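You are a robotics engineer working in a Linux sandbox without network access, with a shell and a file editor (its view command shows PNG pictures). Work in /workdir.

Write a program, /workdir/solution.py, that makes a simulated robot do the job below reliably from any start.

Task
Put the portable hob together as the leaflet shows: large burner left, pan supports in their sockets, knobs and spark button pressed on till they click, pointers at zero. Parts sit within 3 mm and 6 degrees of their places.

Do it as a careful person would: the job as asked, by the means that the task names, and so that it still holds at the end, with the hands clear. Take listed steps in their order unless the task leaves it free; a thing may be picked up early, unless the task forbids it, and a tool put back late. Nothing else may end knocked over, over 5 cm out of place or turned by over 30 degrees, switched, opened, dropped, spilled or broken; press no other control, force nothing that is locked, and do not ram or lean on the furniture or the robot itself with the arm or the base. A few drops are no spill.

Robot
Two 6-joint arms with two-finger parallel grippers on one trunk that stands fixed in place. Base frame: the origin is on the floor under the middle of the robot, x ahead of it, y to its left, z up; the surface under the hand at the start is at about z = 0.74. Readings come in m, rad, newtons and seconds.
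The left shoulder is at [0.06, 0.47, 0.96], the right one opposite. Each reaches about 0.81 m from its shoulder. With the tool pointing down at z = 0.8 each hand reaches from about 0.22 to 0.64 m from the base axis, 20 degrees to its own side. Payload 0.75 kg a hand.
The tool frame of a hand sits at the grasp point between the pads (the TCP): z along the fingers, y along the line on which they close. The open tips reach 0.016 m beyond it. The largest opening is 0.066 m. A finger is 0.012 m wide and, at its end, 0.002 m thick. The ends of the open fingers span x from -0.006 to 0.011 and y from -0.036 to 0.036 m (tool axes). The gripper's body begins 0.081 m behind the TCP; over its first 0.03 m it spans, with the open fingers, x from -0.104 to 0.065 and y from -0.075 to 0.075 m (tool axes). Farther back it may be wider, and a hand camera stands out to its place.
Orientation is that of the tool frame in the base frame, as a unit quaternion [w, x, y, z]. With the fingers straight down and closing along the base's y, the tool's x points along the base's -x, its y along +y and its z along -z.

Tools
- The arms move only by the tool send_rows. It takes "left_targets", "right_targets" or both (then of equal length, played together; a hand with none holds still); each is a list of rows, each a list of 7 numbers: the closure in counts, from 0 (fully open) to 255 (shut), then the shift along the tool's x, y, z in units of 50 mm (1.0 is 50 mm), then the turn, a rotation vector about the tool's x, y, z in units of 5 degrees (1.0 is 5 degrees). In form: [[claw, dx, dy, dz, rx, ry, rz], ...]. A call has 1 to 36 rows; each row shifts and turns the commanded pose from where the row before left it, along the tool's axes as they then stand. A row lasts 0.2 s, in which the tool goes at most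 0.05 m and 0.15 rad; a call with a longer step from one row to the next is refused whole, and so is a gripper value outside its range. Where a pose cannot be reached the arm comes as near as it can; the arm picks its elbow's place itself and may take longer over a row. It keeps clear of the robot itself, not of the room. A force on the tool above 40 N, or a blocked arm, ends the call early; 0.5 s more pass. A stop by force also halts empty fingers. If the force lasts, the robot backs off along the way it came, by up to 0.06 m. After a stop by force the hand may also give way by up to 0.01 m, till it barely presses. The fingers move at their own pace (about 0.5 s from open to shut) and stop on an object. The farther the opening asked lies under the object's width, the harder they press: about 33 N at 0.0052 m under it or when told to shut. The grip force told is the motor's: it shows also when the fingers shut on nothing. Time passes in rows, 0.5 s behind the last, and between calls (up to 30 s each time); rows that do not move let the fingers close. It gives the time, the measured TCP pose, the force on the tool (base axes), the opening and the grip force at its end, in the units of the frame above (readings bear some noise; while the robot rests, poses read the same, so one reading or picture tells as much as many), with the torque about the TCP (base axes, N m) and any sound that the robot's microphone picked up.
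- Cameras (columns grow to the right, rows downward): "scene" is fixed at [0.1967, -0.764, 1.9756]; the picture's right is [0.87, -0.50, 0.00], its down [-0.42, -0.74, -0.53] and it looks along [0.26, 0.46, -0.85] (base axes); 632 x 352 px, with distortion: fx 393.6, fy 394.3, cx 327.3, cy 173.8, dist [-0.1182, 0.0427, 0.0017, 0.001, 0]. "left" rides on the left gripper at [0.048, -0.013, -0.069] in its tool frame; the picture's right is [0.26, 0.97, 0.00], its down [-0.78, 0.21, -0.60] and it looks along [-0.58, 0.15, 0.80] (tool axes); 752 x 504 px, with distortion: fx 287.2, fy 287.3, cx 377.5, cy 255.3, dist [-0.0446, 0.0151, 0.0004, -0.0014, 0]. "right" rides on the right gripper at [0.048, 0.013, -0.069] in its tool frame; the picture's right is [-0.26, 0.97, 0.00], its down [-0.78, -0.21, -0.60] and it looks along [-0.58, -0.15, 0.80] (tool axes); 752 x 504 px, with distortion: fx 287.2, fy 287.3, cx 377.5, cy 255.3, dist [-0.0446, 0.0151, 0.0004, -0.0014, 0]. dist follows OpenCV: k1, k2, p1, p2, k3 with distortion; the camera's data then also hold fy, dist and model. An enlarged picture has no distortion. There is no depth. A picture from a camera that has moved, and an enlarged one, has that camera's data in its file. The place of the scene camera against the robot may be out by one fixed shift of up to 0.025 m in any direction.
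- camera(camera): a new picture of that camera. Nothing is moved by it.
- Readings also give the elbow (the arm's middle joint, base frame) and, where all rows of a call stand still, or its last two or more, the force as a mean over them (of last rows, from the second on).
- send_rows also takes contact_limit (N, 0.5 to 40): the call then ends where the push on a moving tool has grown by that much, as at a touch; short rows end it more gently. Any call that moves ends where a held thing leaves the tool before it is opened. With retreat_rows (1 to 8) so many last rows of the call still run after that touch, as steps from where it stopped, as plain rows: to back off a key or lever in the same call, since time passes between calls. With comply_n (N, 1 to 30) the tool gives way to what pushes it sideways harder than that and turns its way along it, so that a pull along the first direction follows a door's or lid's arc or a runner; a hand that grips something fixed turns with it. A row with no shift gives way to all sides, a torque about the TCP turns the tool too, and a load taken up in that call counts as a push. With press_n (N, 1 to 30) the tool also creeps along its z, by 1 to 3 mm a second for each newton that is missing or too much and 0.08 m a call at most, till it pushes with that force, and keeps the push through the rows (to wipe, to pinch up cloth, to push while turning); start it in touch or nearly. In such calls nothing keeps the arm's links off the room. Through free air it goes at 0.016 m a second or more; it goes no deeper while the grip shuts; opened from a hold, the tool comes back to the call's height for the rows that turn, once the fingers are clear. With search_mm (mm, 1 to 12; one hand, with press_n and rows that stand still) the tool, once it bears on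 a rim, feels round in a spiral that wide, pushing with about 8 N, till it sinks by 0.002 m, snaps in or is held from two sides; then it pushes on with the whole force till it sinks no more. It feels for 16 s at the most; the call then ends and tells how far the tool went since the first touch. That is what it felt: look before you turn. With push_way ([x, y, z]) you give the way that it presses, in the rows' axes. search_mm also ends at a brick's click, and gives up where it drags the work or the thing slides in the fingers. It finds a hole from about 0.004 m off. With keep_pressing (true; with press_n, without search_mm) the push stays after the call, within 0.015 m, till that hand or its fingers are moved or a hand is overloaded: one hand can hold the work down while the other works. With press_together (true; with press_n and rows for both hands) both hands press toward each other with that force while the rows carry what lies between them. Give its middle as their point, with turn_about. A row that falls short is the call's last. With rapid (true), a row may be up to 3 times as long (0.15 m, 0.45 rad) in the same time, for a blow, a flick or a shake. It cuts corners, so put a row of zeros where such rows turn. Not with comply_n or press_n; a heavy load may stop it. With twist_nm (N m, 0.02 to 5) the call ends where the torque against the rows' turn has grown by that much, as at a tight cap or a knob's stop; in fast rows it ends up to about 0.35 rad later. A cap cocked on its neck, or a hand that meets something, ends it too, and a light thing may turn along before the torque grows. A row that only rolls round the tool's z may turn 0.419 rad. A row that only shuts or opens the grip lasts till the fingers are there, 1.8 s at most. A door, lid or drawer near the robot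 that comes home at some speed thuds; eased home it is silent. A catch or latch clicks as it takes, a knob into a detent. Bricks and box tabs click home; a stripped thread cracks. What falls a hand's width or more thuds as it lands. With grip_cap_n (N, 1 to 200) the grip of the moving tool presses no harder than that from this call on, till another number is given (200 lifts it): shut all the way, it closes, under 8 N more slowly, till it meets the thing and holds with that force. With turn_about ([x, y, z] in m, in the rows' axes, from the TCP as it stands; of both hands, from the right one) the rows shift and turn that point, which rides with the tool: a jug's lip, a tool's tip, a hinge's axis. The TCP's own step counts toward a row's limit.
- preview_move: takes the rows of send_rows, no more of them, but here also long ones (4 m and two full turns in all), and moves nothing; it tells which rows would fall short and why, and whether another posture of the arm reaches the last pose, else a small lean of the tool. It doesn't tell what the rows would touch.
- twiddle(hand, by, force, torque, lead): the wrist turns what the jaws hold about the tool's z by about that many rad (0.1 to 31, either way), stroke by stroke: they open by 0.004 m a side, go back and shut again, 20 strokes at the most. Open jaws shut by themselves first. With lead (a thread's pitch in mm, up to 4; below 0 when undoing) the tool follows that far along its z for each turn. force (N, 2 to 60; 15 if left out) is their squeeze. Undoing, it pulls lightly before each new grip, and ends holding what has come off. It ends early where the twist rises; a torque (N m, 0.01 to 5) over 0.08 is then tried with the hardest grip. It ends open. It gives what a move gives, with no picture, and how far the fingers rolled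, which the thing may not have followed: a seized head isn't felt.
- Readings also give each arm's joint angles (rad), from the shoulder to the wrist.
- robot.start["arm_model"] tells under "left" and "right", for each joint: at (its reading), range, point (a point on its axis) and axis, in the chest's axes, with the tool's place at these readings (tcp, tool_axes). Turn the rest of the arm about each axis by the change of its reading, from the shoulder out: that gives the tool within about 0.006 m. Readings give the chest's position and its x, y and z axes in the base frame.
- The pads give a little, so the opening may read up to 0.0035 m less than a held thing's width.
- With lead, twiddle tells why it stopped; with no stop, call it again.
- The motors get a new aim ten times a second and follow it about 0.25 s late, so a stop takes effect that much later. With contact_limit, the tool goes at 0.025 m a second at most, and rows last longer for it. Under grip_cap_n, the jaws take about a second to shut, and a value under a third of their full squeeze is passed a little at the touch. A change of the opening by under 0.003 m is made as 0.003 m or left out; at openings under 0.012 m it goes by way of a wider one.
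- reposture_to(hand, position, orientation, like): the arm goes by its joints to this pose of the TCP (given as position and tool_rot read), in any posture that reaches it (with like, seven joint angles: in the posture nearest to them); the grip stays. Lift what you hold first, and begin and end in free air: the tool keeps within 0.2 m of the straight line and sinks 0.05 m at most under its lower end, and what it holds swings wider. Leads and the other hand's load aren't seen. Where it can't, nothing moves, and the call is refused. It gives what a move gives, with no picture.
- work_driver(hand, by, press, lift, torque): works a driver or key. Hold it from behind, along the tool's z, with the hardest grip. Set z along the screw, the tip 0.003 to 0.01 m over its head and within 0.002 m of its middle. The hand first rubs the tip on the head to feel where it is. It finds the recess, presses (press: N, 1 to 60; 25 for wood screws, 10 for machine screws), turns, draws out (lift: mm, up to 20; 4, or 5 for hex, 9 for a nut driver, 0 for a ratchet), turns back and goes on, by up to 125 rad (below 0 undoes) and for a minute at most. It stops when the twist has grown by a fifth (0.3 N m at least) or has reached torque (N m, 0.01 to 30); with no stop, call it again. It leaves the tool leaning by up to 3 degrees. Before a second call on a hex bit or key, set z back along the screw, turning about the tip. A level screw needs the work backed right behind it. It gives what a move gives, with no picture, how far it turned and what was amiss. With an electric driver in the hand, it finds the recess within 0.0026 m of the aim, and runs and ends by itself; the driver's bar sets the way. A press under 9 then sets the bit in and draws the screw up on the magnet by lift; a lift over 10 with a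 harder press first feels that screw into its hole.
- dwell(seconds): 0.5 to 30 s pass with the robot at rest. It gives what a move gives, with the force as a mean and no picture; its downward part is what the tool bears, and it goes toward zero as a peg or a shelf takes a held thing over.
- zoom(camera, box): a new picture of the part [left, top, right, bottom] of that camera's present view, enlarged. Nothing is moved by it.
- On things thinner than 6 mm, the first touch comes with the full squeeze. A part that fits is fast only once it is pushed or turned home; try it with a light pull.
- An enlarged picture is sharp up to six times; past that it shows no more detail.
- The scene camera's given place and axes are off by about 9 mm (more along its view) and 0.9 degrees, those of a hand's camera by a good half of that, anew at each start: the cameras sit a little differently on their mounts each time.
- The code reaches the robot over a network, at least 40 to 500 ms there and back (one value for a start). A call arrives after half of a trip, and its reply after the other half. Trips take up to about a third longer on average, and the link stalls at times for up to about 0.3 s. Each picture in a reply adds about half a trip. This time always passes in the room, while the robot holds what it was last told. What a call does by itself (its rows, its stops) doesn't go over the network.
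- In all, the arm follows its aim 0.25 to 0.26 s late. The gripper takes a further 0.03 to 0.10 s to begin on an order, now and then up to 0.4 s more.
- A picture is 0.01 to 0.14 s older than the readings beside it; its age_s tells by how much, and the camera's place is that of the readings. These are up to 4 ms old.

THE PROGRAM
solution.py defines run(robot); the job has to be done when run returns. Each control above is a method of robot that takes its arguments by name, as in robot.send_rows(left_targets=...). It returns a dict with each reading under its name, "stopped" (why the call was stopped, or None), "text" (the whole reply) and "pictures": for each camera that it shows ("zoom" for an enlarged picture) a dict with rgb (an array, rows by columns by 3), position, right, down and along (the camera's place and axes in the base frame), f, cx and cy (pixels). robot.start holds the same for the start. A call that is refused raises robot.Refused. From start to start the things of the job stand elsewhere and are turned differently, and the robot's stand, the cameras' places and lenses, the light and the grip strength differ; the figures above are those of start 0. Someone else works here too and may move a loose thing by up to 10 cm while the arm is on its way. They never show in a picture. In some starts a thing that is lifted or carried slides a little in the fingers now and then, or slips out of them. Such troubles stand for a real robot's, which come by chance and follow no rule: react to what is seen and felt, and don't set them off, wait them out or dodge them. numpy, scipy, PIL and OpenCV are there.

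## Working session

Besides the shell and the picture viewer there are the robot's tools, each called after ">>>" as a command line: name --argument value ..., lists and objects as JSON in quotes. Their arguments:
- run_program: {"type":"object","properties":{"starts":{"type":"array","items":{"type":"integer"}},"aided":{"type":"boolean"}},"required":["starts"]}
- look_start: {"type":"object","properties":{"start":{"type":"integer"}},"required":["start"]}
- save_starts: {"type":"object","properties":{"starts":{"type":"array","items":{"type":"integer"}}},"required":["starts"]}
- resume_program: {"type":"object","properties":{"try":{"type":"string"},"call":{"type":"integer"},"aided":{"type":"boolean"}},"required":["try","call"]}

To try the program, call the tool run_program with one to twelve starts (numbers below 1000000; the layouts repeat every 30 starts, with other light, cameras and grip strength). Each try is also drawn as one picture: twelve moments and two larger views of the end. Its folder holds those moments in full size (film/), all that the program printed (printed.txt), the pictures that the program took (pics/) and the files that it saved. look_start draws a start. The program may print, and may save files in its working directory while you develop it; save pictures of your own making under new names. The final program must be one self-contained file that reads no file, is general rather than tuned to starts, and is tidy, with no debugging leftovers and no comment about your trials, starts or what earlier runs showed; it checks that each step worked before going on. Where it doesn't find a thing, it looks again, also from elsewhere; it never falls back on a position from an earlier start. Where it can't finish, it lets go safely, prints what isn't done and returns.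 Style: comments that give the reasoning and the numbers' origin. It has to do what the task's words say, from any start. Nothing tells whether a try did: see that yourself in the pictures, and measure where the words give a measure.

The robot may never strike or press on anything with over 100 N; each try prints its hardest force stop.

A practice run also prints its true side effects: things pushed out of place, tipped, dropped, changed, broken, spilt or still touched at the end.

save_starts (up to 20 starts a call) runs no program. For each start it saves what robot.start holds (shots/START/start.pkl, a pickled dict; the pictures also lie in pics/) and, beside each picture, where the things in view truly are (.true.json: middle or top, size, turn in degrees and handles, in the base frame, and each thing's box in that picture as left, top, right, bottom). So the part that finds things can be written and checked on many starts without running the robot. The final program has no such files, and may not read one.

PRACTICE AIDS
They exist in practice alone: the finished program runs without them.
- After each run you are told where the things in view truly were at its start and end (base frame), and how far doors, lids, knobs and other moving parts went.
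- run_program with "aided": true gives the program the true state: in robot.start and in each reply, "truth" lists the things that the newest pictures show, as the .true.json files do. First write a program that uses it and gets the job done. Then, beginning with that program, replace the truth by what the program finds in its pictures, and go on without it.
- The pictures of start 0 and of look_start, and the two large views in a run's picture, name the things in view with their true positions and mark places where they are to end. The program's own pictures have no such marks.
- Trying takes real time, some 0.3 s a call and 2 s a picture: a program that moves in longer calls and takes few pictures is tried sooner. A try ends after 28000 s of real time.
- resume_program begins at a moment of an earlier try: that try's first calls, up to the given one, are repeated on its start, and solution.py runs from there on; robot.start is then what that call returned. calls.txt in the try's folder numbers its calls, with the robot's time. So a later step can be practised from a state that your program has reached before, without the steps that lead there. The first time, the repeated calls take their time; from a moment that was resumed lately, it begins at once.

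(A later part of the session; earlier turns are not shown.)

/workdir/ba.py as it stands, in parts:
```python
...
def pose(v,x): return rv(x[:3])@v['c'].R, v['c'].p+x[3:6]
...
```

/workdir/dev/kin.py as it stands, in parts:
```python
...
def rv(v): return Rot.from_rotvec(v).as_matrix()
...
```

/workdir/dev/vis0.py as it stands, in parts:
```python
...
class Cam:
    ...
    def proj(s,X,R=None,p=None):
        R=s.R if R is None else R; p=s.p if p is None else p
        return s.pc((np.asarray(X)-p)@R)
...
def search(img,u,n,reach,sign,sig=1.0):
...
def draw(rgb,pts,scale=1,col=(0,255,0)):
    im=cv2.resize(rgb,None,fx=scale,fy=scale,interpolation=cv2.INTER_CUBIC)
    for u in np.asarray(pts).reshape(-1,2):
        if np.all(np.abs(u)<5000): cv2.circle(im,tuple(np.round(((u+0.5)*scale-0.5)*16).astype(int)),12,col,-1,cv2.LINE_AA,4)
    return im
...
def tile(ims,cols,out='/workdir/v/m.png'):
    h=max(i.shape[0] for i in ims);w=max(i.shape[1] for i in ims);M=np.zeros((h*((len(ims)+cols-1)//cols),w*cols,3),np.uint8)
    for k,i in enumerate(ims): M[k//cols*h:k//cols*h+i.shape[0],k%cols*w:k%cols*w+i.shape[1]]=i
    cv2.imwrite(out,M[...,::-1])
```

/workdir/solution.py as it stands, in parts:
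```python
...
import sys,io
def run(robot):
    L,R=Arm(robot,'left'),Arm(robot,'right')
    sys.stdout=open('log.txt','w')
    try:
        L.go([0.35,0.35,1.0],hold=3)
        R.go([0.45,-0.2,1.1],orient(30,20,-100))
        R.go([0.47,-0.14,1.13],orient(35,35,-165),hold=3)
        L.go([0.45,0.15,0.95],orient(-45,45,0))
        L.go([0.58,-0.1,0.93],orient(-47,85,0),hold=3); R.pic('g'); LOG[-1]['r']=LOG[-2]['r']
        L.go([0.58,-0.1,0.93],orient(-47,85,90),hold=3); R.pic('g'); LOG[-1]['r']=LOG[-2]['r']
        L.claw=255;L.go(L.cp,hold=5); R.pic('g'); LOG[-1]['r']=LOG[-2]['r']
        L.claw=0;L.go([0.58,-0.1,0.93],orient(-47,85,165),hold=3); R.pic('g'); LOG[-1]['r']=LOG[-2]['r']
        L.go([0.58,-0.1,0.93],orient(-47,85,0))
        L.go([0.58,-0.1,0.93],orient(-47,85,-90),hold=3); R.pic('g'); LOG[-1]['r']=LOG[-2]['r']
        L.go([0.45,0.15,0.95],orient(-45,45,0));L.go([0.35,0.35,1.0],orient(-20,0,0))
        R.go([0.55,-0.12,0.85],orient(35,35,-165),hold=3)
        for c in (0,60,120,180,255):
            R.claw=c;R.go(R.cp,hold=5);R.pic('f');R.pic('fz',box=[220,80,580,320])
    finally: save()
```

View /workdir/v/m.png

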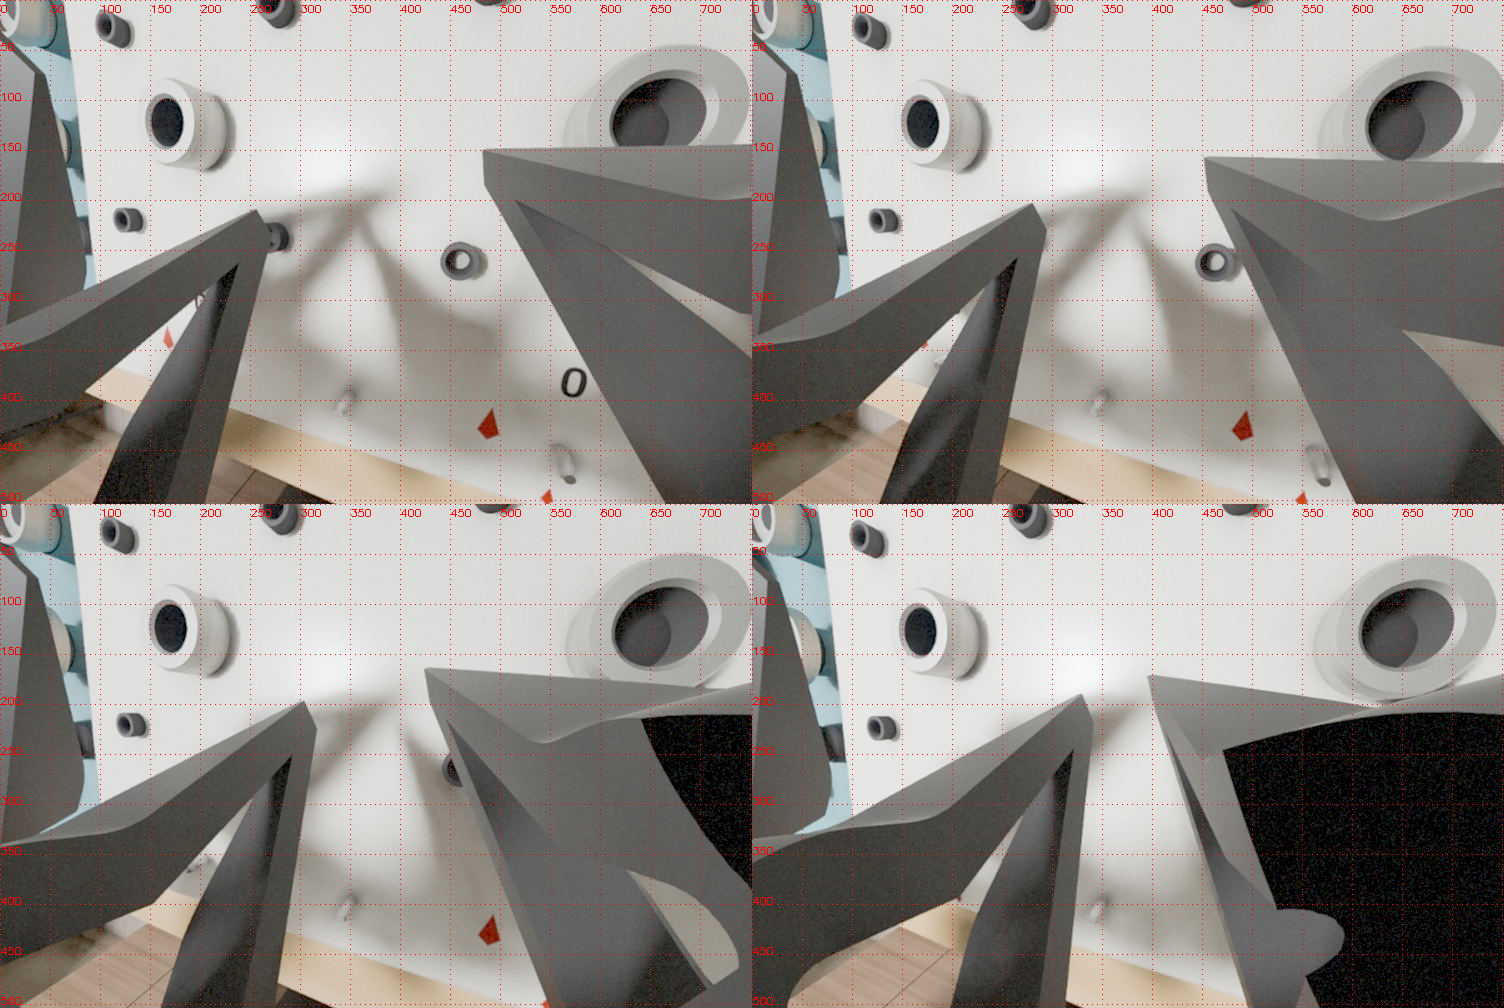

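```bash
cd /workdir && cat > fing.py <<'E'
import sys; sys.path.insert(0,'dev')
from vis0 import *
A=[e for e in pickle.load(open('runs/008_start0/log.pkl','rb')) if e['kind']=='pic' and e['tag'] in('f','fz')]
x,Mp,MR=pickle.load(open('cal0_right.pkl','rb'));Mp=Mp*1e3;print(Mp,MR,x[6:12])
W=[e for e in A if e['tag']=='f'];Z=[e for e in A if e['tag']=='fz']
pts=[(0,-1,'A',257,209),(0,1,'A',483,150),(0,1,'B',484,185),(1,-1,'A',281,203),(1,-1,'B',295,229),(1,1,'A',453,157),(1,1,'B',456,190),(2,-1,'A',304,196),(2,-1,'B',317,223),(2,1,'A',425,164),(2,1,'B',429,197),(3,-1,'A',329,189),(3,-1,'B',341,215),(3,1,'A',395,171)]
def cam(e):
    c=Cam(e['pic']);c.c=c.c-.5;return c
def res(x):
    r=[]
    for k,s,n,u,v in pts:
        w=W[k]['r']['right_width']*1e3
        r+=list(cam(W[k]).proj([x[6]*(1 if n=='A' else -1),s*(w/2+x[7]),16],rv(x[:3])@MR,Mp+x[3:6])-[u,v])
    return np.r_[r,x[:3]/0.009]
x=least_squares(res,np.r_[np.zeros(6),5,0]).x;print(np.degrees(x[:3]),x[3:],res(x))
# lines
def model(g,w):
    hw,gap,t,ax,ay,bx,zb=g;L=[]
    for s in(-1,1):
        A_=np.array([hw,s*(w/2+gap),16]);B_=np.array([-hw,s*(w/2+gap),16+zb]);A2=A_+[0,s*t,0]
        L+=[(A2+np.linspace(2,22,20)[:,None]*np.array([ax,s*ay,-1]),np.array([ax,s*ay,-1])),(A_+np.linspace(.15,.85,12)[:,None]*(B_-A_),B_-A_),(B_+np.linspace(2,40,20)[:,None]*np.array([-bx,0,-1]),np.array([-bx,0,-1]))]
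    return np.vstack([l[0] for l in L]),np.vstack([np.tile(l[1],(len(l[0]),1)) for l in L])
y=np.r_[x[:8],1,.33,.33,.3,0]
for reach in (14,8,4,2,2):
    M=[];ims=[]
    for e in Z[:4]:
        c=cam(e);w=e['r']['right_width']*1e3;X,D=model(y[6:],w);R,p=rv(y[:3])@MR,Mp+y[3:6]
        u=c.proj(X,R,p);t=c.proj(X+.01*D,R,p)-u;n=np.c_[t[:,1],-t[:,0]];n/=np.linalg.norm(n,axis=1)[:,None]
        off,st,lo,hi=search(c.rgb[...,1].astype(np.float32),u,n,reach,0);M.append((c,w,u+n*off[:,None],n,st>8));ims.append(draw(c.rgb,u))
    def res(y): return np.r_[np.concatenate([((c.proj(model(y[6:],w)[0],rv(y[:3])@MR,Mp+y[3:6])-m)*n).sum(1)[ok] for c,w,m,n,ok in M]),y[:3]/0.02]
    s=least_squares(res,y,loss='cauchy',f_scale=reach/4);y=s.x;print(np.degrees(y[:3]),y[3:].round(3).tolist(),np.median(np.abs(s.fun)))
tile(ims,2)
E
python fing.py
```

```text
[ 48.03  12.45 -69.86] [[-0.26 -0.78 -0.58]
 [ 0.97 -0.21 -0.15]
 [-0.   -0.6   0.8 ]] [-0.01 -0.    0.01  0.01  0.   -0.  ]
[ 0.22 -0.1   0.24] [-14.13  -0.11   9.42   4.81   0.07] [-0.47 -0.77 -0.68  0.08  0.2  -1.56 -0.38 -1.17 -0.56 -0.18 -0.76  0.59  0.07  0.06  0.14 -0.38 -0.25  0.39 -0.48  0.57  1.11 -0.81  1.09 -0.18  0.29  2.45  0.7   0.89  0.43 -0.2   0.47]
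[-1.04  0.45 -0.06] [-14.458, -1.895, 7.893, 5.106, 0.253, 0.834, 0.201, 0.511, 0.166, 0.02] 0.5285150244675743
[-0.99 -0.05 -0.08] [-13.616, -1.777, 7.964, 5.09, 0.365, 1.371, 0.242, 0.241, 0.166, 0.354] 0.5040877182753638
[-0.44 -0.09  0.14] [-14.07, -0.95, 9.219, 4.981, -0.012, 1.644, 0.226, 0.339, 0.155, 0.126] 0.21579765789569172
[-0.36 -0.01  0.11] [-14.423, -0.935, 9.804, 4.885, -0.24, 2.026, 0.216, 0.379, 0.155, -0.1] 0.19799810494146264
[-0.38  0.    0.08] [-14.437, -0.975, 9.782, 4.864, -0.246, 2.09, 0.215, 0.383, 0.156, -0.153] 0.21137781667532518
```

View /workdir/v/m.png

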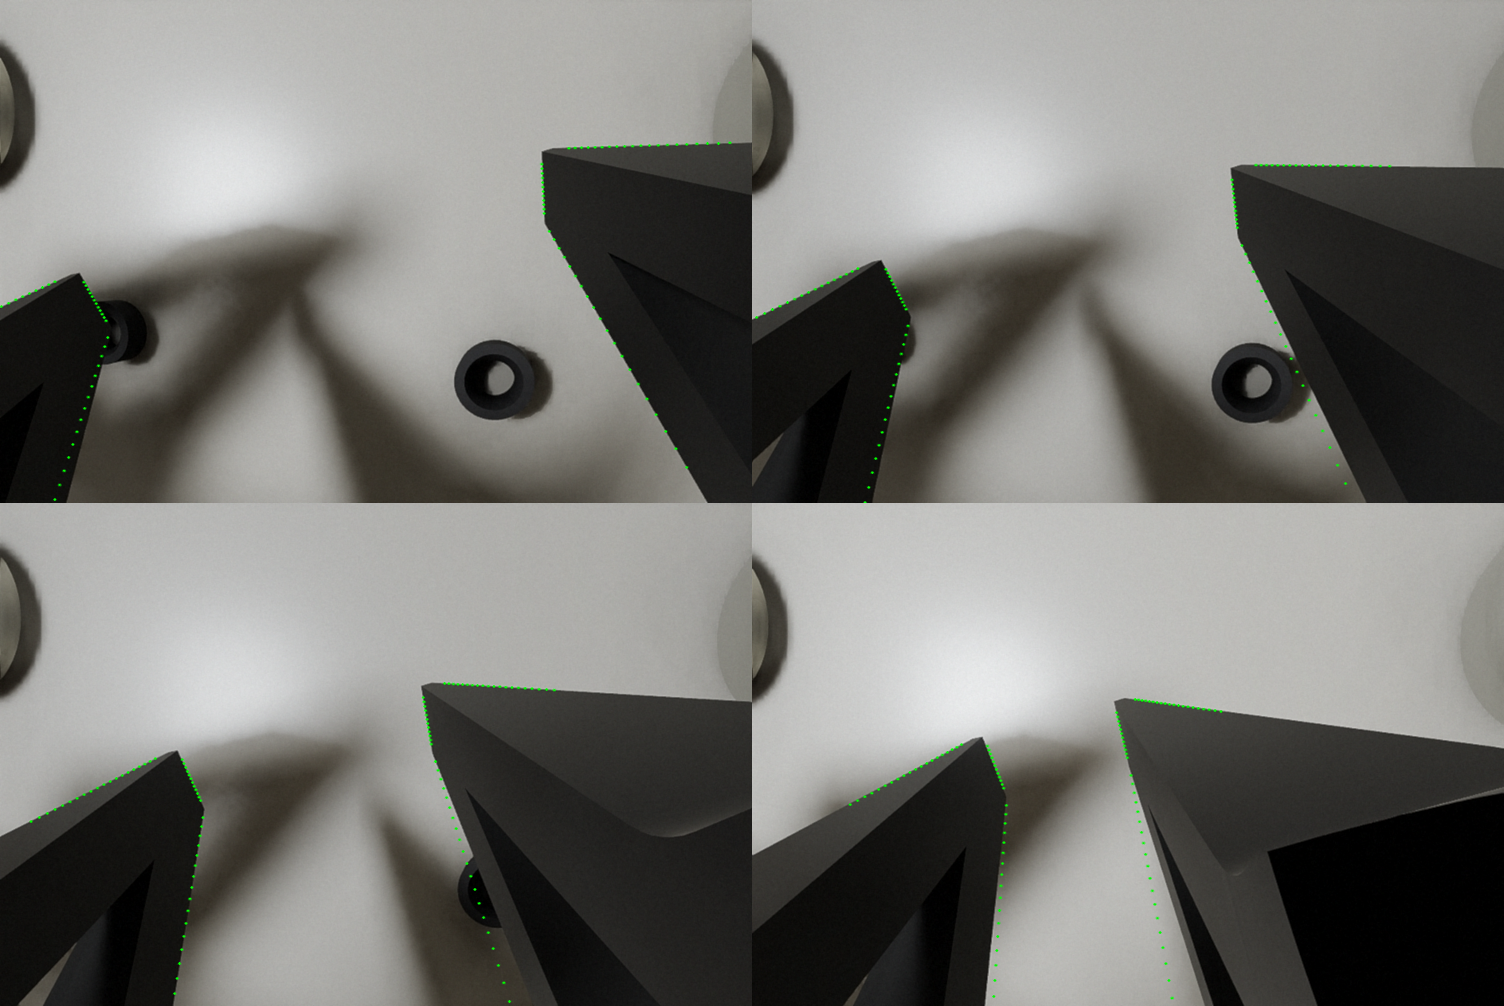

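```bash
cd /workdir && sed -i 's/hw,gap,t,ax,ay,bx,zb=g/hw,gap,t,ax,ay,bx,zb,by=g/; s/np.array(\[-bx,0,-1\])/np.array([-bx,s*by,-1])/g; s/y=np.r_\[x\[:8\],1,.33,.33,.3,0\]/y=np.r_[x[:8],2,.25,.39,.35,0,0.07]/; s/for reach in (14,8,4,2,2)/for reach in (25,20,14,8,4,2,2)/' fing.py && python fing.py
```

```text
[ 48.03  12.45 -69.86] [[-0.26 -0.78 -0.58]
 [ 0.97 -0.21 -0.15]
 [-0.   -0.6   0.8 ]] [-0.01 -0.    0.01  0.01  0.   -0.  ]
[ 0.22 -0.1   0.24] [-14.13  -0.11   9.42   4.81   0.07] [-0.47 -0.77 -0.68  0.08  0.2  -1.56 -0.38 -1.17 -0.56 -0.18 -0.76  0.59  0.07  0.06  0.14 -0.38 -0.25  0.39 -0.48  0.57  1.11 -0.81  1.09 -0.18  0.29  2.45  0.7   0.89  0.43 -0.2   0.47]
[ 0.79 -0.02  0.57] [-14.202, 1.044, 9.941, 5.165, -0.106, 1.921, 0.202, 0.455, 0.348, 0.31, 0.103] 0.146965810070661
[ 0.74 -0.    0.56] [-14.29, 0.967, 9.863, 5.047, -0.104, 2.104, 0.202, 0.442, 0.352, 0.222, 0.101] 0.12057563182916056
[ 0.69 -0.    0.53] [-14.329, 0.887, 9.854, 4.997, -0.11, 2.122, 0.202, 0.439, 0.354, 0.188, 0.101] 0.10442127421639898
[ 0.65 -0.    0.51] [-14.363, 0.821, 9.846, 4.959, -0.115, 2.123, 0.203, 0.437, 0.357, 0.147, 0.1] 0.1023135692472265
[ 0.64 -0.    0.51] [-14.378, 0.801, 9.846, 4.946, -0.118, 2.127, 0.203, 0.436, 0.358, 0.134, 0.1] 0.09675048253461797
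[0.64 0.   0.51] [-14.381, 0.807, 9.852, 4.951, -0.12, 2.119, 0.203, 0.437, 0.358, 0.132, 0.1] 0.09474875978682927
[0.64 0.   0.51] [-14.379, 0.807, 9.851, 4.951, -0.119, 2.119, 0.203, 0.437, 0.358, 0.135, 0.1] 0.09403940724756159
```

```bash
mkdir -p /workdir/src && cd /workdir/src && cat > a_geom.py <<'E'
import itertools

import cv2
import numpy as np
from scipy import ndimage
from scipy.optimize import least_squares
from scipy.spatial.transform import Rotation

DEG = np.pi / 180
UP = np.array([0.0, 0.0, 1.0])


# ---------------------------------------------------------------- geometry
# Lengths are in mm, angles in rad, poses are 4 x 4 matrices (or stacks of them).

def shift(x, y=None, z=None):
    """A translation, given as one vector or as three numbers."""
    v = np.asarray(x, float) if y is None else np.stack(np.broadcast_arrays(x, y, z), -1)
    T = np.tile(np.eye(4), v.shape[:-1] + (1, 1))
    T[..., :3, 3] = v
    return T


def turn(axis, angle):
    """A rotation about the coordinate axis 0, 1 or 2."""
    i, j = (axis + 1) % 3, (axis + 2) % 3
    T = np.tile(np.eye(4), np.shape(angle) + (1, 1))
    T[..., i, i] = T[..., j, j] = np.cos(angle)
    T[..., j, i] = np.sin(angle)
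    T[..., i, j] = -np.sin(angle)
    return T


def pose_of(x):
    """The pose with rotation vector x[:3] and translation x[3:]."""
    T = shift(x[3:6])
    T[:3, :3] = Rotation.from_rotvec(x[:3]).as_matrix()
    return T


def vector_of(T):
    """The inverse of pose_of."""
    return np.concatenate([Rotation.from_matrix(T[..., :3, :3]).as_rotvec(), T[..., :3, 3]], -1)


def inv(T):
    return np.linalg.inv(T)


def apply(T, X):
    return X @ np.swapaxes(T[..., :3, :3], -1, -2) + (T[..., None, :3, 3] if T.ndim > 2 else T[:3, 3])


def norm(v):
    return np.linalg.norm(v, axis=-1)


def unit(v):
    return v / np.maximum(norm(v), 1e-9)[..., None]


def wrap(angle, period=2 * np.pi):
    return (angle + period / 2) % period - period / 2


def yaw_of(T):
    return np.arctan2(T[..., 1, 0], T[..., 0, 0])


def tilt_of(T):
    return np.arccos(np.clip(T[..., 2, 2], -1, 1))


def upright(T):
    """The same place and heading, without tilt."""
    return shift(T[..., :3, 3]) @ turn(2, yaw_of(T))


def leaning(azimuth, lean, roll=0.0):
    """Fingers down, leaning toward the azimuth. Roll 0 puts the camera on the side the hand comes from."""
    return turn(2, azimuth) @ turn(1, np.pi - lean) @ turn(2, roll)


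def grid(*axes):
    return np.stack(np.meshgrid(*axes, indexing='ij'), -1).reshape(-1, len(axes))


def ring_points(radius, z, count):
    a = np.arange(count) * 2 * np.pi / count
    return np.c_[radius * np.cos(a), radius * np.sin(a), np.full(count, z)]
E
cat > b_view.py <<'E'


# ---------------------------------------------------------------- outlines and pictures
# An outline is an array with one row per edge point: place (3), tangent (3), contrast (1).
# Contrast +1: as the camera sees it, the picture is darker to the left of the tangent (inside a
# loop that runs anticlockwise); -1: lighter there; 0: either.

def circle(radius, z, contrast=0, count=48, centre=(0, 0)):
    X = ring_points(radius, z, count)
    return np.c_[X + [*centre, 0], np.cross(UP, X) / radius, np.full(count, contrast)]


def line(a, b, contrast=0, count=4, inset=0.2):
    a, b = np.array(a, float), np.array(b, float)
    s = np.linspace(inset, 1 - inset, count)[:, None]
    return np.c_[a + s * (b - a), np.tile(unit(b - a), (count, 1)), np.full(count, contrast)]


def polygon(corners, z, contrast, count=4):
    ends = [[x, y, z] for x, y in corners]
    return np.vstack([line(a, b, contrast, count) for a, b in zip(ends, ends[1:] + ends[:1])])


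def facing(rim, eye):
    """Which points of a level circle are on the side that faces the eye."""
    return np.sum(np.cross(rim[:, 3:6], UP) * (eye - rim[:, :3]), axis=1) > 0


def drum(radius, bottom, top, eye, contrast=0, count=48, centre=(0, 0)):
    """The silhouette of an upright cylinder: the near half of its foot, the far half of its top."""
    rim = circle(radius, top, contrast, count, centre)
    rim[facing(rim, eye), 2] = bottom
    return rim


def moved(T, outline):
    return np.c_[apply(T, outline[:, :3]), outline[:, 3:6] @ T[:3, :3].T, outline[:, 6]]


def prism(radius, bottom, top):
    """A cylinder as a convex solid: rows (n, d) with n . x <= d inside."""
    sides = np.c_[ring_points(1, 0, 16), np.full(16, radius)]
    return np.vstack([sides, [0, 0, 1, top], [0, 0, -1, -bottom]])


def hidden_by(solid, eye, X):
    """Which points the convex solid hides from the eye."""
    rate = (X - eye) @ solid[:, :3].T
    meet = (solid[:, 3] - solid[:, :3] @ eye) / np.where(np.abs(rate) < 1e-9, 1e-9, rate)
    enter = np.where(rate <= -1e-9, meet, 0).max(-1)
    leave = np.where(rate > -1e-9, meet, 1).min(-1)
    return np.maximum(enter, 0) < np.minimum(leave, 1)


class View:
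    """An undistorted picture, the pose of its camera and the solids that block its sight."""

    def __init__(self, picture, camera, blinds=()):
        self.rgb = picture['rgb'].astype(np.float32)
        self.f = picture['f']
        self.centre = np.array([picture['cx'], picture['cy']]) - 0.5   # pixel 0 has its middle at 0.5
        self.camera, self.eye = camera, camera[:3, 3]
        self.blinds = list(blinds)                                     # pairs (pose, convex solid)
        self.slopes = {}

    def project(self, X):
        c = (X - self.eye) @ self.camera[:3, :3]
        return c[..., :2] / np.maximum(c[..., 2:], 1e-3) * self.f + self.centre

    def rays(self, pixels):
        return np.c_[(pixels - self.centre) / self.f, np.ones(len(pixels))] @ self.camera[:3, :3].T

    def on_level(self, pixels, z):
        rays = self.rays(pixels)
        return self.eye + rays * ((z - self.eye[2]) / np.minimum(rays[:, 2:], -1e-3))

    def scale(self, X):
        """Pixels per mm at a place."""
        return self.f / max((X - self.eye) @ self.camera[:3, 2], 1.0)

    def sees(self, X):
        u = self.project(X)
        seen = np.all((u > 3) & (u < np.array(self.rgb.shape[1::-1]) - 4), axis=-1)
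        for T, solid in self.blinds:
            back = inv(T)
            seen &= ~hidden_by(solid, apply(back, self.eye), apply(back, X))
        return seen

    def sample(self, pixels, image=None):
        image = self.rgb if image is None else image
        flat = np.clip(pixels, -9, 9999).reshape(-1, pixels.shape[-2], 2).astype(np.float32)
        found = cv2.remap(image, flat, None, cv2.INTER_LINEAR, borderMode=cv2.BORDER_REPLICATE)
        return found.reshape(pixels.shape[:-1] + image.shape[2:])

    def colours(self, X):
        """The colours at those of the points that are in sight."""
        X = X[self.sees(X)]
        return self.sample(self.project(X)) if len(X) else np.zeros((0, 3))

    def normals(self, outline):
        """Where an outline lies in the picture, and the direction to the right of each tangent."""
        u = self.project(outline[:, :3])
        t = unit(self.project(outline[:, :3] + 0.01 * outline[:, 3:6]) - u)
        return u, np.c_[-t[:, 1], t[:, 0]]

    def slope(self, blur):
        """Direction of the strongest colour's gradient, of length 1 at clear edges and 0 in the grain."""
        blur = max(round(blur * 2) / 2, 1.0)
        if blur not in self.slopes:
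            smooth = cv2.GaussianBlur(self.rgb, (0, 0), blur)
            g = np.stack([cv2.Sobel(smooth, cv2.CV_32F, 1, 0), cv2.Sobel(smooth, cv2.CV_32F, 0, 1)], -1)
            best = np.argmax(np.sum(g * g, axis=-1), axis=-1)
            g = np.take_along_axis(g, best[..., None, None], axis=2)[:, :, 0] * (blur * 2.5 / 8)
            self.slopes[blur] = (g / (norm(g) + 15)[..., None]).astype(np.float32)   # g: step in grey levels
        return self.slopes[blur]

    def match(self, outline, offsets, blur):
        """How well the outline, shifted by each offset, lies on edges of the picture (0 to 1)."""
        _, normal = self.normals(outline)
        g = self.sample(self.project(outline[:, :3] + offsets[:, None]), self.slope(blur))
        along = np.sum(g * normal, axis=-1)
        across = np.abs(g[..., 0] * normal[:, 1] - g[..., 1] * normal[:, 0])
        return np.mean(np.where(outline[:, 6] == 0, np.abs(along), along * outline[:, 6]) - across, axis=1)

    def edges(self, outline, reach):
        """The strongest edge within reach (pixels) across each point: pixel, normal, and whether it is clear."""
        u, normal = self.normals(outline)
        steps = np.arange(-np.ceil(reach) - 3, np.ceil(reach) + 3.1, 0.5)
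        along = np.c_[normal[:, 1], -normal[:, 0]]
        path = u[:, None] + normal[:, None] * steps[:, None]
        profile = sum(self.sample(path + k * along[:, None]) for k in (-1, 0, 1)) / 3
        g = ndimage.gaussian_filter1d(profile, 1.8, axis=1, order=1, mode='nearest') * 2
        contrast = outline[:, 6:]
        g = np.where(contrast == 0, np.sqrt(np.mean(g * g, axis=2)), g.mean(axis=2) * contrast)
        peak = (g[:, 6:-6] >= g[:, 5:-7]) & (g[:, 6:-6] >= g[:, 7:-5])
        k = 6 + np.argmax(g[:, 6:-6] * peak / (1 + (steps[6:-6] / reach) ** 2), axis=1)
        before, top, after = (g[np.arange(len(u)), k + d] for d in (-1, 0, 1))
        offset = steps[k] + 0.25 * (before - after) / np.minimum(before - 2 * top + after, -1e-6)
        clear = (top > 1.5) & (top >= before) & (top >= after)
        return u + normal * offset[:, None], normal, clear


class Fit:
    """The pose of a model that lays its outline on the edges of a picture.

    model(eye) gives the outline in the model's frame. The start pose is trusted as far as sigma
    says (three turns, three shifts, in the model's own axes). Shifts of up to span mm are searched.
    """

    EDGE_NOISE = 0.6   # pixels; neighbouring points share their errors, so more than their scatter

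    def __init__(self, view, model, start, sigma, span=(0, 0, 0)):
        self.pose, self.support, self.count, self.information = start, 0.0, 0, np.zeros((6, 6))
        self.view, self.model = view, model
        if self._search(np.array(span, float)):
            for reach in (4, 2.5, 1.5, 1.5):
                self._refine(start, np.array(sigma, float), reach)

    def outline(self):
        outline = moved(self.pose, self.model(apply(inv(self.pose), self.view.eye)))
        return outline[self.view.sees(outline[:, :3])]

    def _search(self, span):
        """Coarse to fine: each round tries 11 steps a side around the best shift so far."""
        while True:
            outline = self.outline()
            if len(outline) < 12:
                return False
            scale = self.view.scale(outline[:, :3].mean(axis=0))
            if span.max() * scale < 2.5:
                return True
            step = max(span.max() / 11, 1.2 / scale)
            counts = np.ceil(span / step / [1, 1, 2]).astype(int)
            offsets = grid(*[np.linspace(-s, s, 2 * n + 1) for s, n in zip(span, counts)]) @ self.pose[:3, :3].T
            scores = self.view.match(outline[::1 + len(outline) // 250], offsets, 0.6 * step * scale)
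            self.pose = shift(offsets[np.argmax(scores)]) @ self.pose
            span = np.minimum(span, step * np.array([1.5, 1.5, 3])) * (step * scale > 1.3)

    def _refine(self, start, sigma, reach):
        view, outline = self.view, self.outline()
        if len(outline) < 12:
            self.support = 0.0
            return
        pixel, normal, clear = view.edges(outline, reach)
        own = apply(inv(self.pose), outline[:, :3])
        for _ in range(3):
            to_camera = inv(view.camera) @ self.pose
            c = apply(to_camera, own)
            miss = np.sum((c[:, :2] / c[:, 2:] * view.f + view.centre - pixel) * normal, axis=1)
            push = np.c_[normal, -np.sum(normal * c[:, :2], axis=1) / c[:, 2]] * (view.f / c[:, 2:])
            push = push @ to_camera[:3, :3]
            J = np.c_[np.cross(own, push), push]
            weight = clear / (1 + (miss / (0.4 * reach)) ** 2) ** 2 / self.EDGE_NOISE ** 2
            self.information = J.T @ (J * weight[:, None])
            gradient = J.T @ (weight * miss) + vector_of(inv(start) @ self.pose) / sigma ** 2
            self.pose = self.pose @ pose_of(-np.linalg.solve(self.information + np.diag(sigma ** -2), gradient))
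        self.count = int(np.sum(clear & (np.abs(miss) < 0.8)))
        self.support = self.count / len(outline)
        self.spread = np.sqrt(np.diag(np.linalg.inv(self.information + np.diag(sigma ** -2))))
E
cat > c_hob.py <<'E'


# ---------------------------------------------------------------- the hob
# Its frame lies on its top, midway between the burners, x to the back and y to the left.
# All sizes of the hob and its parts were measured in enlarged pictures.

TABLE = 740.0            # height of the work surface, from the robot's description
BOARD = TABLE + 8        # the boards that the parts lie on
HOB_TOP = TABLE + 57
LEFT, RIGHT = 90.0, -90.0          # y of the burners and of their knobs
SOCKET = 48.1                      # the sockets lie this far from a burner in x and in y
SPINDLE_X = -117.0
SOCKETS = [(x, y + dy) for y in (LEFT, RIGHT) for x in (SOCKET, -SOCKET) for dy in (SOCKET, -SOCKET)]
DARK_SPOTS = np.array(SOCKETS + [(-89.7, y) for y in (LEFT, RIGHT)])             # sockets and printed zeros
RED_SPOTS = np.array([(x, y + dy) for y in (LEFT, RIGHT) for x, dy in ((-117.2, 27.15), (-143, 0))])


def hob_marks():
    """The printed zero and the two red flames round each spindle."""
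    a = np.arange(20) * np.pi / 10
    rounded = np.c_[np.cos(a), np.sin(a)]
    rounded = np.sign(rounded) * np.abs(rounded) ** (2 / 2.6) * [6.25, 4.13]     # a superellipse
    marks = []
    for y in (LEFT, RIGHT):
        marks.append(polygon(rounded + [-89.7, y + 0.4], 0, 1, 1))
        for dy, tip, widest, end, half in ((27.15, -107.9, -119.9, -123.7, 4.4), (0.05, -137.2, -144.4, -147.1, 2.23)):
            marks.append(polygon([(tip, y + dy), (widest, y + dy + half), (end, y + dy), (widest, y + dy - half)], 0, 1))
    return np.vstack(marks)


HOB_MARKS = hob_marks()


def hob_outline(eye):
    return np.vstack([HOB_MARKS] + [drum(6.95, 0, 6.45, eye, 1, 24, centre) for centre in SOCKETS])


def spots_on_white(view):
    """The pixels of small dark and of small red spots on a white ground."""
    grey = view.rgb.mean(axis=2)
    ground = cv2.morphologyEx(cv2.GaussianBlur(grey, (0, 0), 1), cv2.MORPH_CLOSE, np.ones((61, 61)))
    red, green = view.rgb[..., 0], view.rgb[..., 1]
    is_red = (red - green > 0.25 * ground) & (red > 1.5 * green)
    kinds = []
    for mask in ((grey < 0.55 * ground) & ~is_red, is_red):
        _, _, stats, middles = cv2.connectedComponentsWithStats(ndimage.binary_fill_holes(mask).astype(np.uint8))
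        spots = []
        for (_, _, width, height, area), middle in zip(stats[1:], middles[1:]):
            if 10 <= area <= 4000 and area > 0.3 * width * height:
                round_it = middle + ring_points(0.5 * max(width, height) + 4, 0, 16)[:, :2]
                colour = np.median(view.sample(round_it), axis=0)
                if colour.min() > max(0.75 * colour.max(), 70):
                    spots.append(middle)
        kinds.append(np.array(spots).reshape(-1, 2))
    return kinds


def find_hob(view):
    """The hob's pose from its pattern of spots, wherever it stands and with a camera some degrees off."""
    dark, red = spots_on_white(view)
    pixels = np.vstack([dark, red])
    if len(pixels) < 6:
        return None
    seen = view.on_level(pixels, HOB_TOP)[:, :2] @ [1, 1j]
    model = np.vstack([DARK_SPOTS, RED_SPOTS]) @ [1, 1j]
    other_kind = (np.arange(len(model)) < len(DARK_SPOTS))[:, None] != (np.arange(len(seen)) < len(dark))
    # Two pairs of spots fix a turn, a shift and a scale; the other spots vote.
    m, s = np.nonzero(~other_kind)
    i, j = np.triu_indices(len(m), 1)
    apart = np.abs(model[m[j]] - model[m[i]]) > 80
    i, j = i[apart], j[apart]
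    factor = (seen[s[j]] - seen[s[i]]) / (model[m[j]] - model[m[i]])
    likely = (np.abs(np.abs(factor) - 1) < 0.25) & (factor.real > 0)       # the knobs face the robot
    if not likely.any():
        return None
    factor, origin = factor[likely], (seen[s[i]] - factor * model[m[i]])[likely]
    misses = np.abs((origin[:, None] + factor[:, None] * model)[..., None] - seen) + 1e3 * other_kind
    best = np.argmax(np.maximum(0, 1 - (misses.min(axis=2) / 14) ** 2).sum(axis=1))
    hit = misses[best].min(axis=1) < 14
    if hit.sum() < 6:
        return None
    spots = np.c_[model.real, model.imag, 3.0 * (np.arange(len(model)) < len(SOCKETS))][hit]
    pixels = pixels[misses[best].argmin(axis=1)][hit]
    start = shift(origin[best].real, origin[best].imag, HOB_TOP) @ turn(2, np.angle(factor[best]))
    sigma = np.array([0.1, 0.1, 0.3, 50, 50, 30])

    def errors(x):
        return np.r_[(view.project(apply(start @ pose_of(x), spots)) - pixels).ravel(), x / sigma]

    rough = start @ pose_of(least_squares(errors, np.zeros(6), loss='soft_l1', x_scale=sigma).x)
    fit = Fit(view, hob_outline, rough, sigma)
    return fit if fit.support > 0.5 and fit.count > 80 else None
E
cat > d_hand.py <<'E'


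# ---------------------------------------------------------------- the hand
# The grip frame has the tool's axes; its origin is midway between the very ends of the fingers.

FULL_OPENING = 66.0


def finger_outline(opening):
    """The edges near both fingertips that the hand's camera sees against the ground."""
    lines = []
    for side in (1, -1):
        front, back = np.array([4.95, side * opening / 2, 0]), np.array([-4.95, side * opening / 2, 0])
        outer = front + [0, side * 2.1, 0]
        chain = [(outer + 24 * np.array([0.203, side * 0.437, -1]), outer), (front, back),
                 (back, back + 30 * np.array([-0.358, side * 0.1, -1]))]
        lines += [line(a, b, side, 16, 0.12) for a, b in chain]
    return np.vstack(lines)


def finger_solids(opening, margin=1.2):
    """Each finger as a wedge, with the block at its root."""
    solids = []
    for side in (1, -1):
        wedge = np.array([[0, 0, 1, 0], [0, -1, -0.1, 0], [0, 1, 0.437, 2.1], [-1, 0, 0.358, 4.95],
                          [1, 0, 0.37, 4.95], [1, 0.47, 0.41, 5.95]])
        root = np.array([[0, 0, 1, -50], [0, -1, -0.1, 0], [0, 1, 0, 45], [-1, 0, 0, 35], [1, 0, 0.2, 13]])
        for planes in (wedge, root):
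            planes = planes.astype(float)
            planes[:, 3] += planes[:, 1] * opening / 2 + margin * norm(planes[:, :3])
            solids.append(planes * [1, side, 1, 1])
    return solids
E
cat > e_arm.py <<'E'


# ---------------------------------------------------------------- the arms

class Arm:
    """One arm: its kinematics, the errors of its readings, and moves that allow for its friction.

    Joint angles q are the readings without the dummy third one, signed as on the right arm.
    """

    LIMITS = np.array([[-3.05, -1.81, 0.2, -3.05, 0.0, -3.05], [3.05, 1.22, 3.1, 3.05, 2.19, 3.05]])
    TIP = np.array([2.0, 0.0, 16.0])     # the fingers' ends in the tool frame, from the robot's description
    # Prior spread of the calibration: joint zeros, sag under gravity, shoulder's place, camera's mount.
    SPREAD = np.r_[np.full(6, 0.06), np.full(6, 0.04), 4, 4, 8, np.full(3, 0.012), np.full(3, 8.0)]

    def __init__(self, robot, side):
        self.robot, self.side = robot, side
        model = robot.start['arm_model'][side]
        points = 1000 * np.array(model['point'])
        self.shoulder = points[1] + [0, 0, 1000 * robot.start['chest position'][2]]
        self.signs = np.array([1, 1, 1, 1, 1, 1] if model['axis'][0][2] > 0 else [-1, 1, 1, -1, 1, -1])
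        self.upper, self.fore = norm(points[3] - points[1]), norm(points[5] - points[3])
        self.hand = norm(1000 * np.array(model['tcp']) - points[5])
        rise = points[3] - points[1]
        outward = rise[:2] @ unit(points[5, :2] - points[1, :2])
        self.upright = np.arctan2(rise[2], outward) + model['at'][1]     # the upper arm's slope at q = 0
        self.read(robot.start)

        picture = robot.start['pictures'][side]
        camera = shift(1000 * np.array(picture['position']))
        camera[:3, :3] = Rotation.from_matrix(np.array([picture[k] for k in ('right', 'down', 'along')]).T).as_matrix()
        self.given_mount = inv(self.forward(self.q)) @ camera
        self.lens = picture['f'], np.array([picture['cx'], picture['cy']]), np.array(picture['rgb'].shape[1::-1])
        self.errors = np.zeros(len(self.SPREAD))
        self.grip_to_camera = shift(-self.TIP) @ self.given_mount
        self.sightings = []

        self.command, self.claw = self.q.copy(), 0.0
        self.lag = np.zeros(6)
        self.play = np.array([3, 15, 7, 2.5, 5, 2.5]) / 1000

    def read(self, reply):
        self.q = self.signs * np.delete(reply[self.side + '_joint angles'], 2)
        self.opening = 1000 * reply[self.side + '_width']
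        self.force = np.array(reply[self.side + '_ft_force'])
        self.reply = reply

    # -- kinematics

    def links(self, q):
        """The frames at the elbow, the wrist and the tool."""
        q = np.moveaxis(q, -1, 0)
        elbow = shift(self.shoulder) @ turn(2, q[0]) @ turn(1, q[1] - self.upright) @ shift(self.upper, 0, 0)
        wrist = elbow @ turn(1, self.upright + q[2] - np.pi / 2) @ shift(self.fore, 0, 0) @ turn(0, q[3])
        tool = wrist @ turn(1, q[4]) @ turn(0, q[5]) @ shift(self.hand, 0, 0) @ turn(1, np.pi / 2)
        return elbow, wrist, tool

    def forward(self, q):
        return self.links(q)[2]

    def inverse(self, tool):
        """Joint angles (elbow up, wrist bent down) for a tool pose, and by how many mm it is out of reach."""
        wrist = tool[..., :3, 3] - self.hand * tool[..., :3, 2] - self.shoulder
        waist = np.arctan2(wrist[..., 1], wrist[..., 0])
        rise = np.arctan2(wrist[..., 2], norm(wrist[..., :2]))
        a, b = self.upper, self.fore
        span = np.clip(norm(wrist), 150, a + b - 6)       # the last 6 mm would need a straight elbow
        shoulder = self.upright - rise - np.arccos((a * a + span ** 2 - b * b) / (2 * a * span))
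        dip = np.arccos((b * b + span ** 2 - a * a) / (2 * b * span)) - rise
        M = turn(1, -dip) @ turn(2, -waist) @ tool @ turn(1, -np.pi / 2)
        q = [waist, shoulder, dip + np.pi / 2 - shoulder, np.arctan2(M[..., 1, 0], -M[..., 2, 0]),
             np.arccos(np.clip(M[..., 0, 0], -1, 1)), np.arctan2(M[..., 0, 1], M[..., 0, 2])]
        return np.stack(q, -1), np.abs(norm(wrist) - span)

    def bend(self, q, errors):
        """True minus read joint angles: a zero error, and a sag that grows with the hand's lever."""
        elbow, wrist, tool = self.links(q)
        joints = [(elbow[..., :3, 1], self.shoulder), (elbow[..., :3, 1], elbow[..., :3, 3]),
                  (wrist[..., :3, 0], wrist[..., :3, 3]), (wrist[..., :3, 1], wrist[..., :3, 3])]
        levers = [np.cross(tool[..., :3, 3] - place, axis)[..., 2] / 1000 for axis, place in joints]
        none = np.zeros_like(levers[0])
        return errors[:6] + errors[6:12] * np.stack([none, *levers, none], -1)

    def camera_at(self, q, errors=None):
        errors = self.errors if errors is None else errors
        return shift(errors[12:15]) @ self.forward(q + self.bend(q, errors)) @ self.given_mount @ pose_of(errors[15:])

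    def grip_at(self, q):
        return self.camera_at(q) @ inv(self.grip_to_camera)

    @property
    def grip(self):
        return self.grip_at(self.q)

    def solve(self, grip):
        """The readings at which the grip frame truly has that pose, and whether the arm can go there."""
        mount = self.given_mount @ pose_of(self.errors[15:])
        true, short = self.inverse(shift(-self.errors[12:15]) @ grip @ self.grip_to_camera @ inv(mount))
        q = true - self.bend(true - self.errors[:6], self.errors)
        q = true - self.bend(q, self.errors)
        # The wrist's two rolls line up at q[4] = 0 and would swing wildly near there.
        free = np.all((q > self.LIMITS[0] + 0.06) & (q < self.LIMITS[1] - 0.06), axis=-1) & (q[..., 4] > 0.14)
        return q, free & (q[..., 2] > 0.36) & (short < 0.5)

    # -- moves

    def send(self, commands, rest=2, **options):
        """Command a list of joint angles, one row each; the rows are steps in the tool's own axes."""
        poses = self.forward(np.array([self.command, *commands]))
        steps = vector_of(inv(poses[:-1]) @ poses[1:]) if len(commands) else np.zeros((0, 6))
        rows = [[self.claw, *(step[3:] / 50), *(step[:3] / (5 * DEG))] for step in steps]
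        rows = np.array(rows + [[self.claw, 0, 0, 0, 0, 0, 0]] * rest).tolist()
        for first in range(0, len(rows), 36):
            self.read(self.robot.send_rows(**{self.side + '_targets': rows[first:first + 36]}, **options))
            if self.reply['stopped']:
                self.command = self.q - self.lag
                return False
        if len(commands):
            self.command = np.array(commands[-1])
        return True

    def follow(self, path, pace=30.0, **options):
        """Go through a list of joint angles at a pace of so many mm a row.

        Friction leaves each joint short of its command by its play, so the command is put that far
        ahead, on the side to which the joint is to move.
        """
        points, start = [], self.q
        for end in path:
            fine = self.forward(np.linspace(start, end, 9))
            steps = vector_of(inv(fine[:-1]) @ fine[1:])
            rows = max(8 * norm(steps[:, 3:]).max() / pace, 8 * norm(steps[:, :3]).max() / 0.09,
                       np.abs(end - start).max() / 0.15)
            points += list(np.linspace(start, end, int(rows) + 2)[1:])
            start = end
        commands, ahead, last, heading = [], self.command - self.q, self.q, np.zeros(6)
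        for point in points:
            moving = np.abs(point - last) > 0.0005
            heading = np.where(moving, np.sign(point - last), heading)
            ahead = np.where(moving, heading * self.play - self.lag, ahead)
            last = np.where(moving, point, last)
            commands.append(point + ahead)
        before = self.q
        if not self.send(self.spaced(commands), **options):
            return False
        self.learn(heading, np.abs(self.q - before) > 0.003)
        return True

    def spaced(self, commands):
        """The same commands, with more put in where a step would exceed what a row may do."""
        result, last = [], self.command
        for command in commands:
            step = vector_of(inv(self.forward(last)) @ self.forward(command))
            count = int(max(norm(step[3:]) / 45, norm(step[:3]) / 0.13)) + 1
            result += list(np.linspace(last, command, count + 1)[1:])
            last = command
        return result

    def learn(self, heading, has_moved):
        lag = self.q - self.command + heading * self.play
        self.lag = np.where(has_moved, lag, self.lag)

    def set_opening(self, opening, rows=4):
        self.claw = float(np.clip(255 * (1 - opening / FULL_OPENING), 0, 255))
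        return self.send([], rest=rows)

    # -- pictures

    def look(self, points=None):
        """A picture that is free of distortion, enlarged as far as it still shows the points."""
        f, centre, size = self.lens
        camera = self.camera_at(self.q)
        low, high = np.zeros(2), size.astype(float)
        if points is not None:
            c = apply(inv(camera), points)
            pixels = np.clip(c[:, :2] / np.maximum(c[:, 2:], 1) * f + centre, 0, size)
            half = size / 2 * np.clip(np.max(np.ptp(pixels, axis=0) / size), 1 / 5, 1)
            middle = np.clip((pixels.min(axis=0) + pixels.max(axis=0)) / 2, half, size - half)
            low, high = middle - half, middle + half
        picture = self.robot.zoom(camera=self.side, box=[int(v) for v in (*low, *high)])['pictures']['zoom']
        return View(picture, camera, [(self.grip, solid) for solid in finger_solids(self.opening)])
E
cat > ../harness.py <<'E'


# ======== development harness (not part of the final program)
import pickle, sys, time, traceback, os
np.set_printoptions(precision=2, suppress=True, linewidth=220)
class Rec:
    def __init__(s, robot, n0=0):
        s.r=robot; s.start=robot.start; s.Refused=robot.Refused; s.log=[]; s.n=n0; s.notes=[]
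    def __getattr__(s, name):
        f=getattr(s.r,name)
        def call(**kw):
            s.n+=1
            rep=f(**kw)
            slim=dict(rep); slim['pictures']={k:{a:b for a,b in p.items() if a!='rgb'} for k,p in (rep.get('pictures') or {}).items()}
            s.log.append((s.n,name,kw,slim))
            if name not in('zoom','camera'):
                extra=[l for l in rep['text'].split('\n') if not l.startswith(('left_','right_','chest','time'))]
                if extra or rep['stopped']: print('  call',s.n,name,rep['stopped'],extra)
            return rep
        return call
def note(robot,**kw): robot.notes.append(dict(n=robot.n,**kw))
def dev(main,robot,n0=0):
    out=sys.stdout; sys.stdout=open('log.txt','w'); rec=Rec(robot,n0); t=time.process_time()
    try: main(rec)
    except BaseException: traceback.print_exc(file=sys.stdout); traceback.print_exc(file=out)
    finally:
        st={k:v for k,v in robot.start.items() if k!='pictures'}; st['pictures']={k:{a:(b if a!='rgb' else np.zeros(b.shape[:2]+(0,))) for a,b in p.items()} for k,p in (robot.start.get('pictures') or {}).items()}
        pickle.dump(dict(start=st,log=rec.log,notes=rec.notes),open('log.pkl','wb'))
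        print('calls',rec.n,'cpu',round(time.process_time()-t),file=out); sys.stdout.close(); sys.stdout=out
E
cd /workdir && cat > build.py <<'E'
import sys,glob
lib=''.join(open(f).read() for f in sorted(glob.glob('/workdir/src/*.py')))
open('/workdir/lib.py','w').write(lib)
if len(sys.argv)>1:
    open('/workdir/solution.py','w').write(lib if sys.argv[1]=='final' else lib.replace('def run(robot)','def run_job(robot)')+open('/workdir/harness.py').read()+open(sys.argv[1]).read())
E
python build.py && cat > t.py <<'E'
from lib import *
import pickle
np.set_printoptions(precision=3,suppress=True,linewidth=200)
class R: pass
for s in (0,3,13):
  r=R(); r.start=pickle.load(open(f'shots/{s}/start.pkl','rb'))
  for h in('left','right'):
    a=Arm(r,h); T=a.forward(a.q); q=r.start[h+'_tool_rot']
    print(a.upper,a.fore,a.hand,a.upright,a.shoulder,T[:3,3]-1000*np.array(r.start[h+'_position']),Rotation.from_matrix(T[:3,:3].T@Rotation.from_quat([*q[1:],q[0]]).as_matrix()).as_rotvec(),a.inverse(T)[0]-a.q,a.given_mount[:3,3])
E
python t.py
```

```text
305.8843899253441 299.9767324310337 199.72826540076895 1.3748455569731848 [ 60.  470.  959.9] [ 0.031 -0.056  0.064] [-0.002 -0.001  0.001] [-0.  0.  0.  0. -0. -0.] [ 47.814 -11.537 -68.738]
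305.80729226099237 299.95538001509493 199.71714998967914 1.3747459198802972 [  60.  -470.   959.9] [ 0.329  0.03  -0.151] [-0.001 -0.002 -0.001] [ 0. -0.  0. -0.  0. -0.] [ 47.6    12.893 -70.089]
305.8190478044165 299.93180891662695 199.7286659445759 1.3747540805250085 [ 60. 470. 960.] [-0.272 -0.138 -0.49 ] [ 0.001 -0.003 -0.   ] [-0. -0.  0. -0. -0. -0.] [ 46.158 -12.537 -69.161]
305.8622075379696 299.9649479522566 199.72165631197836 1.3748206347935634 [  60. -470.  960.] [-0.102  0.647  0.341] [0.    0.001 0.002] [ 0. -0.  0.  0. -0.  0.] [ 47.422  11.9   -70.135]
305.88445530951714 300.00803322577883 199.83127883291948 1.3748767825622354 [ 60. 470. 960.] [-0.358 -0.325 -0.039] [-0.001 -0.    -0.003] [0. 0. 0. 0. 0. 0.] [ 46.815 -11.638 -68.847]
305.8586765158052 300.040880547968 199.8162656041795 1.3748126222216888 [  60. -470.  960.] [ 0.18  -0.39  -0.206] [-0.    -0.002  0.001] [ 0.  0. -0. -0.  0. -0.] [ 47.589  12.906 -70.318]
```

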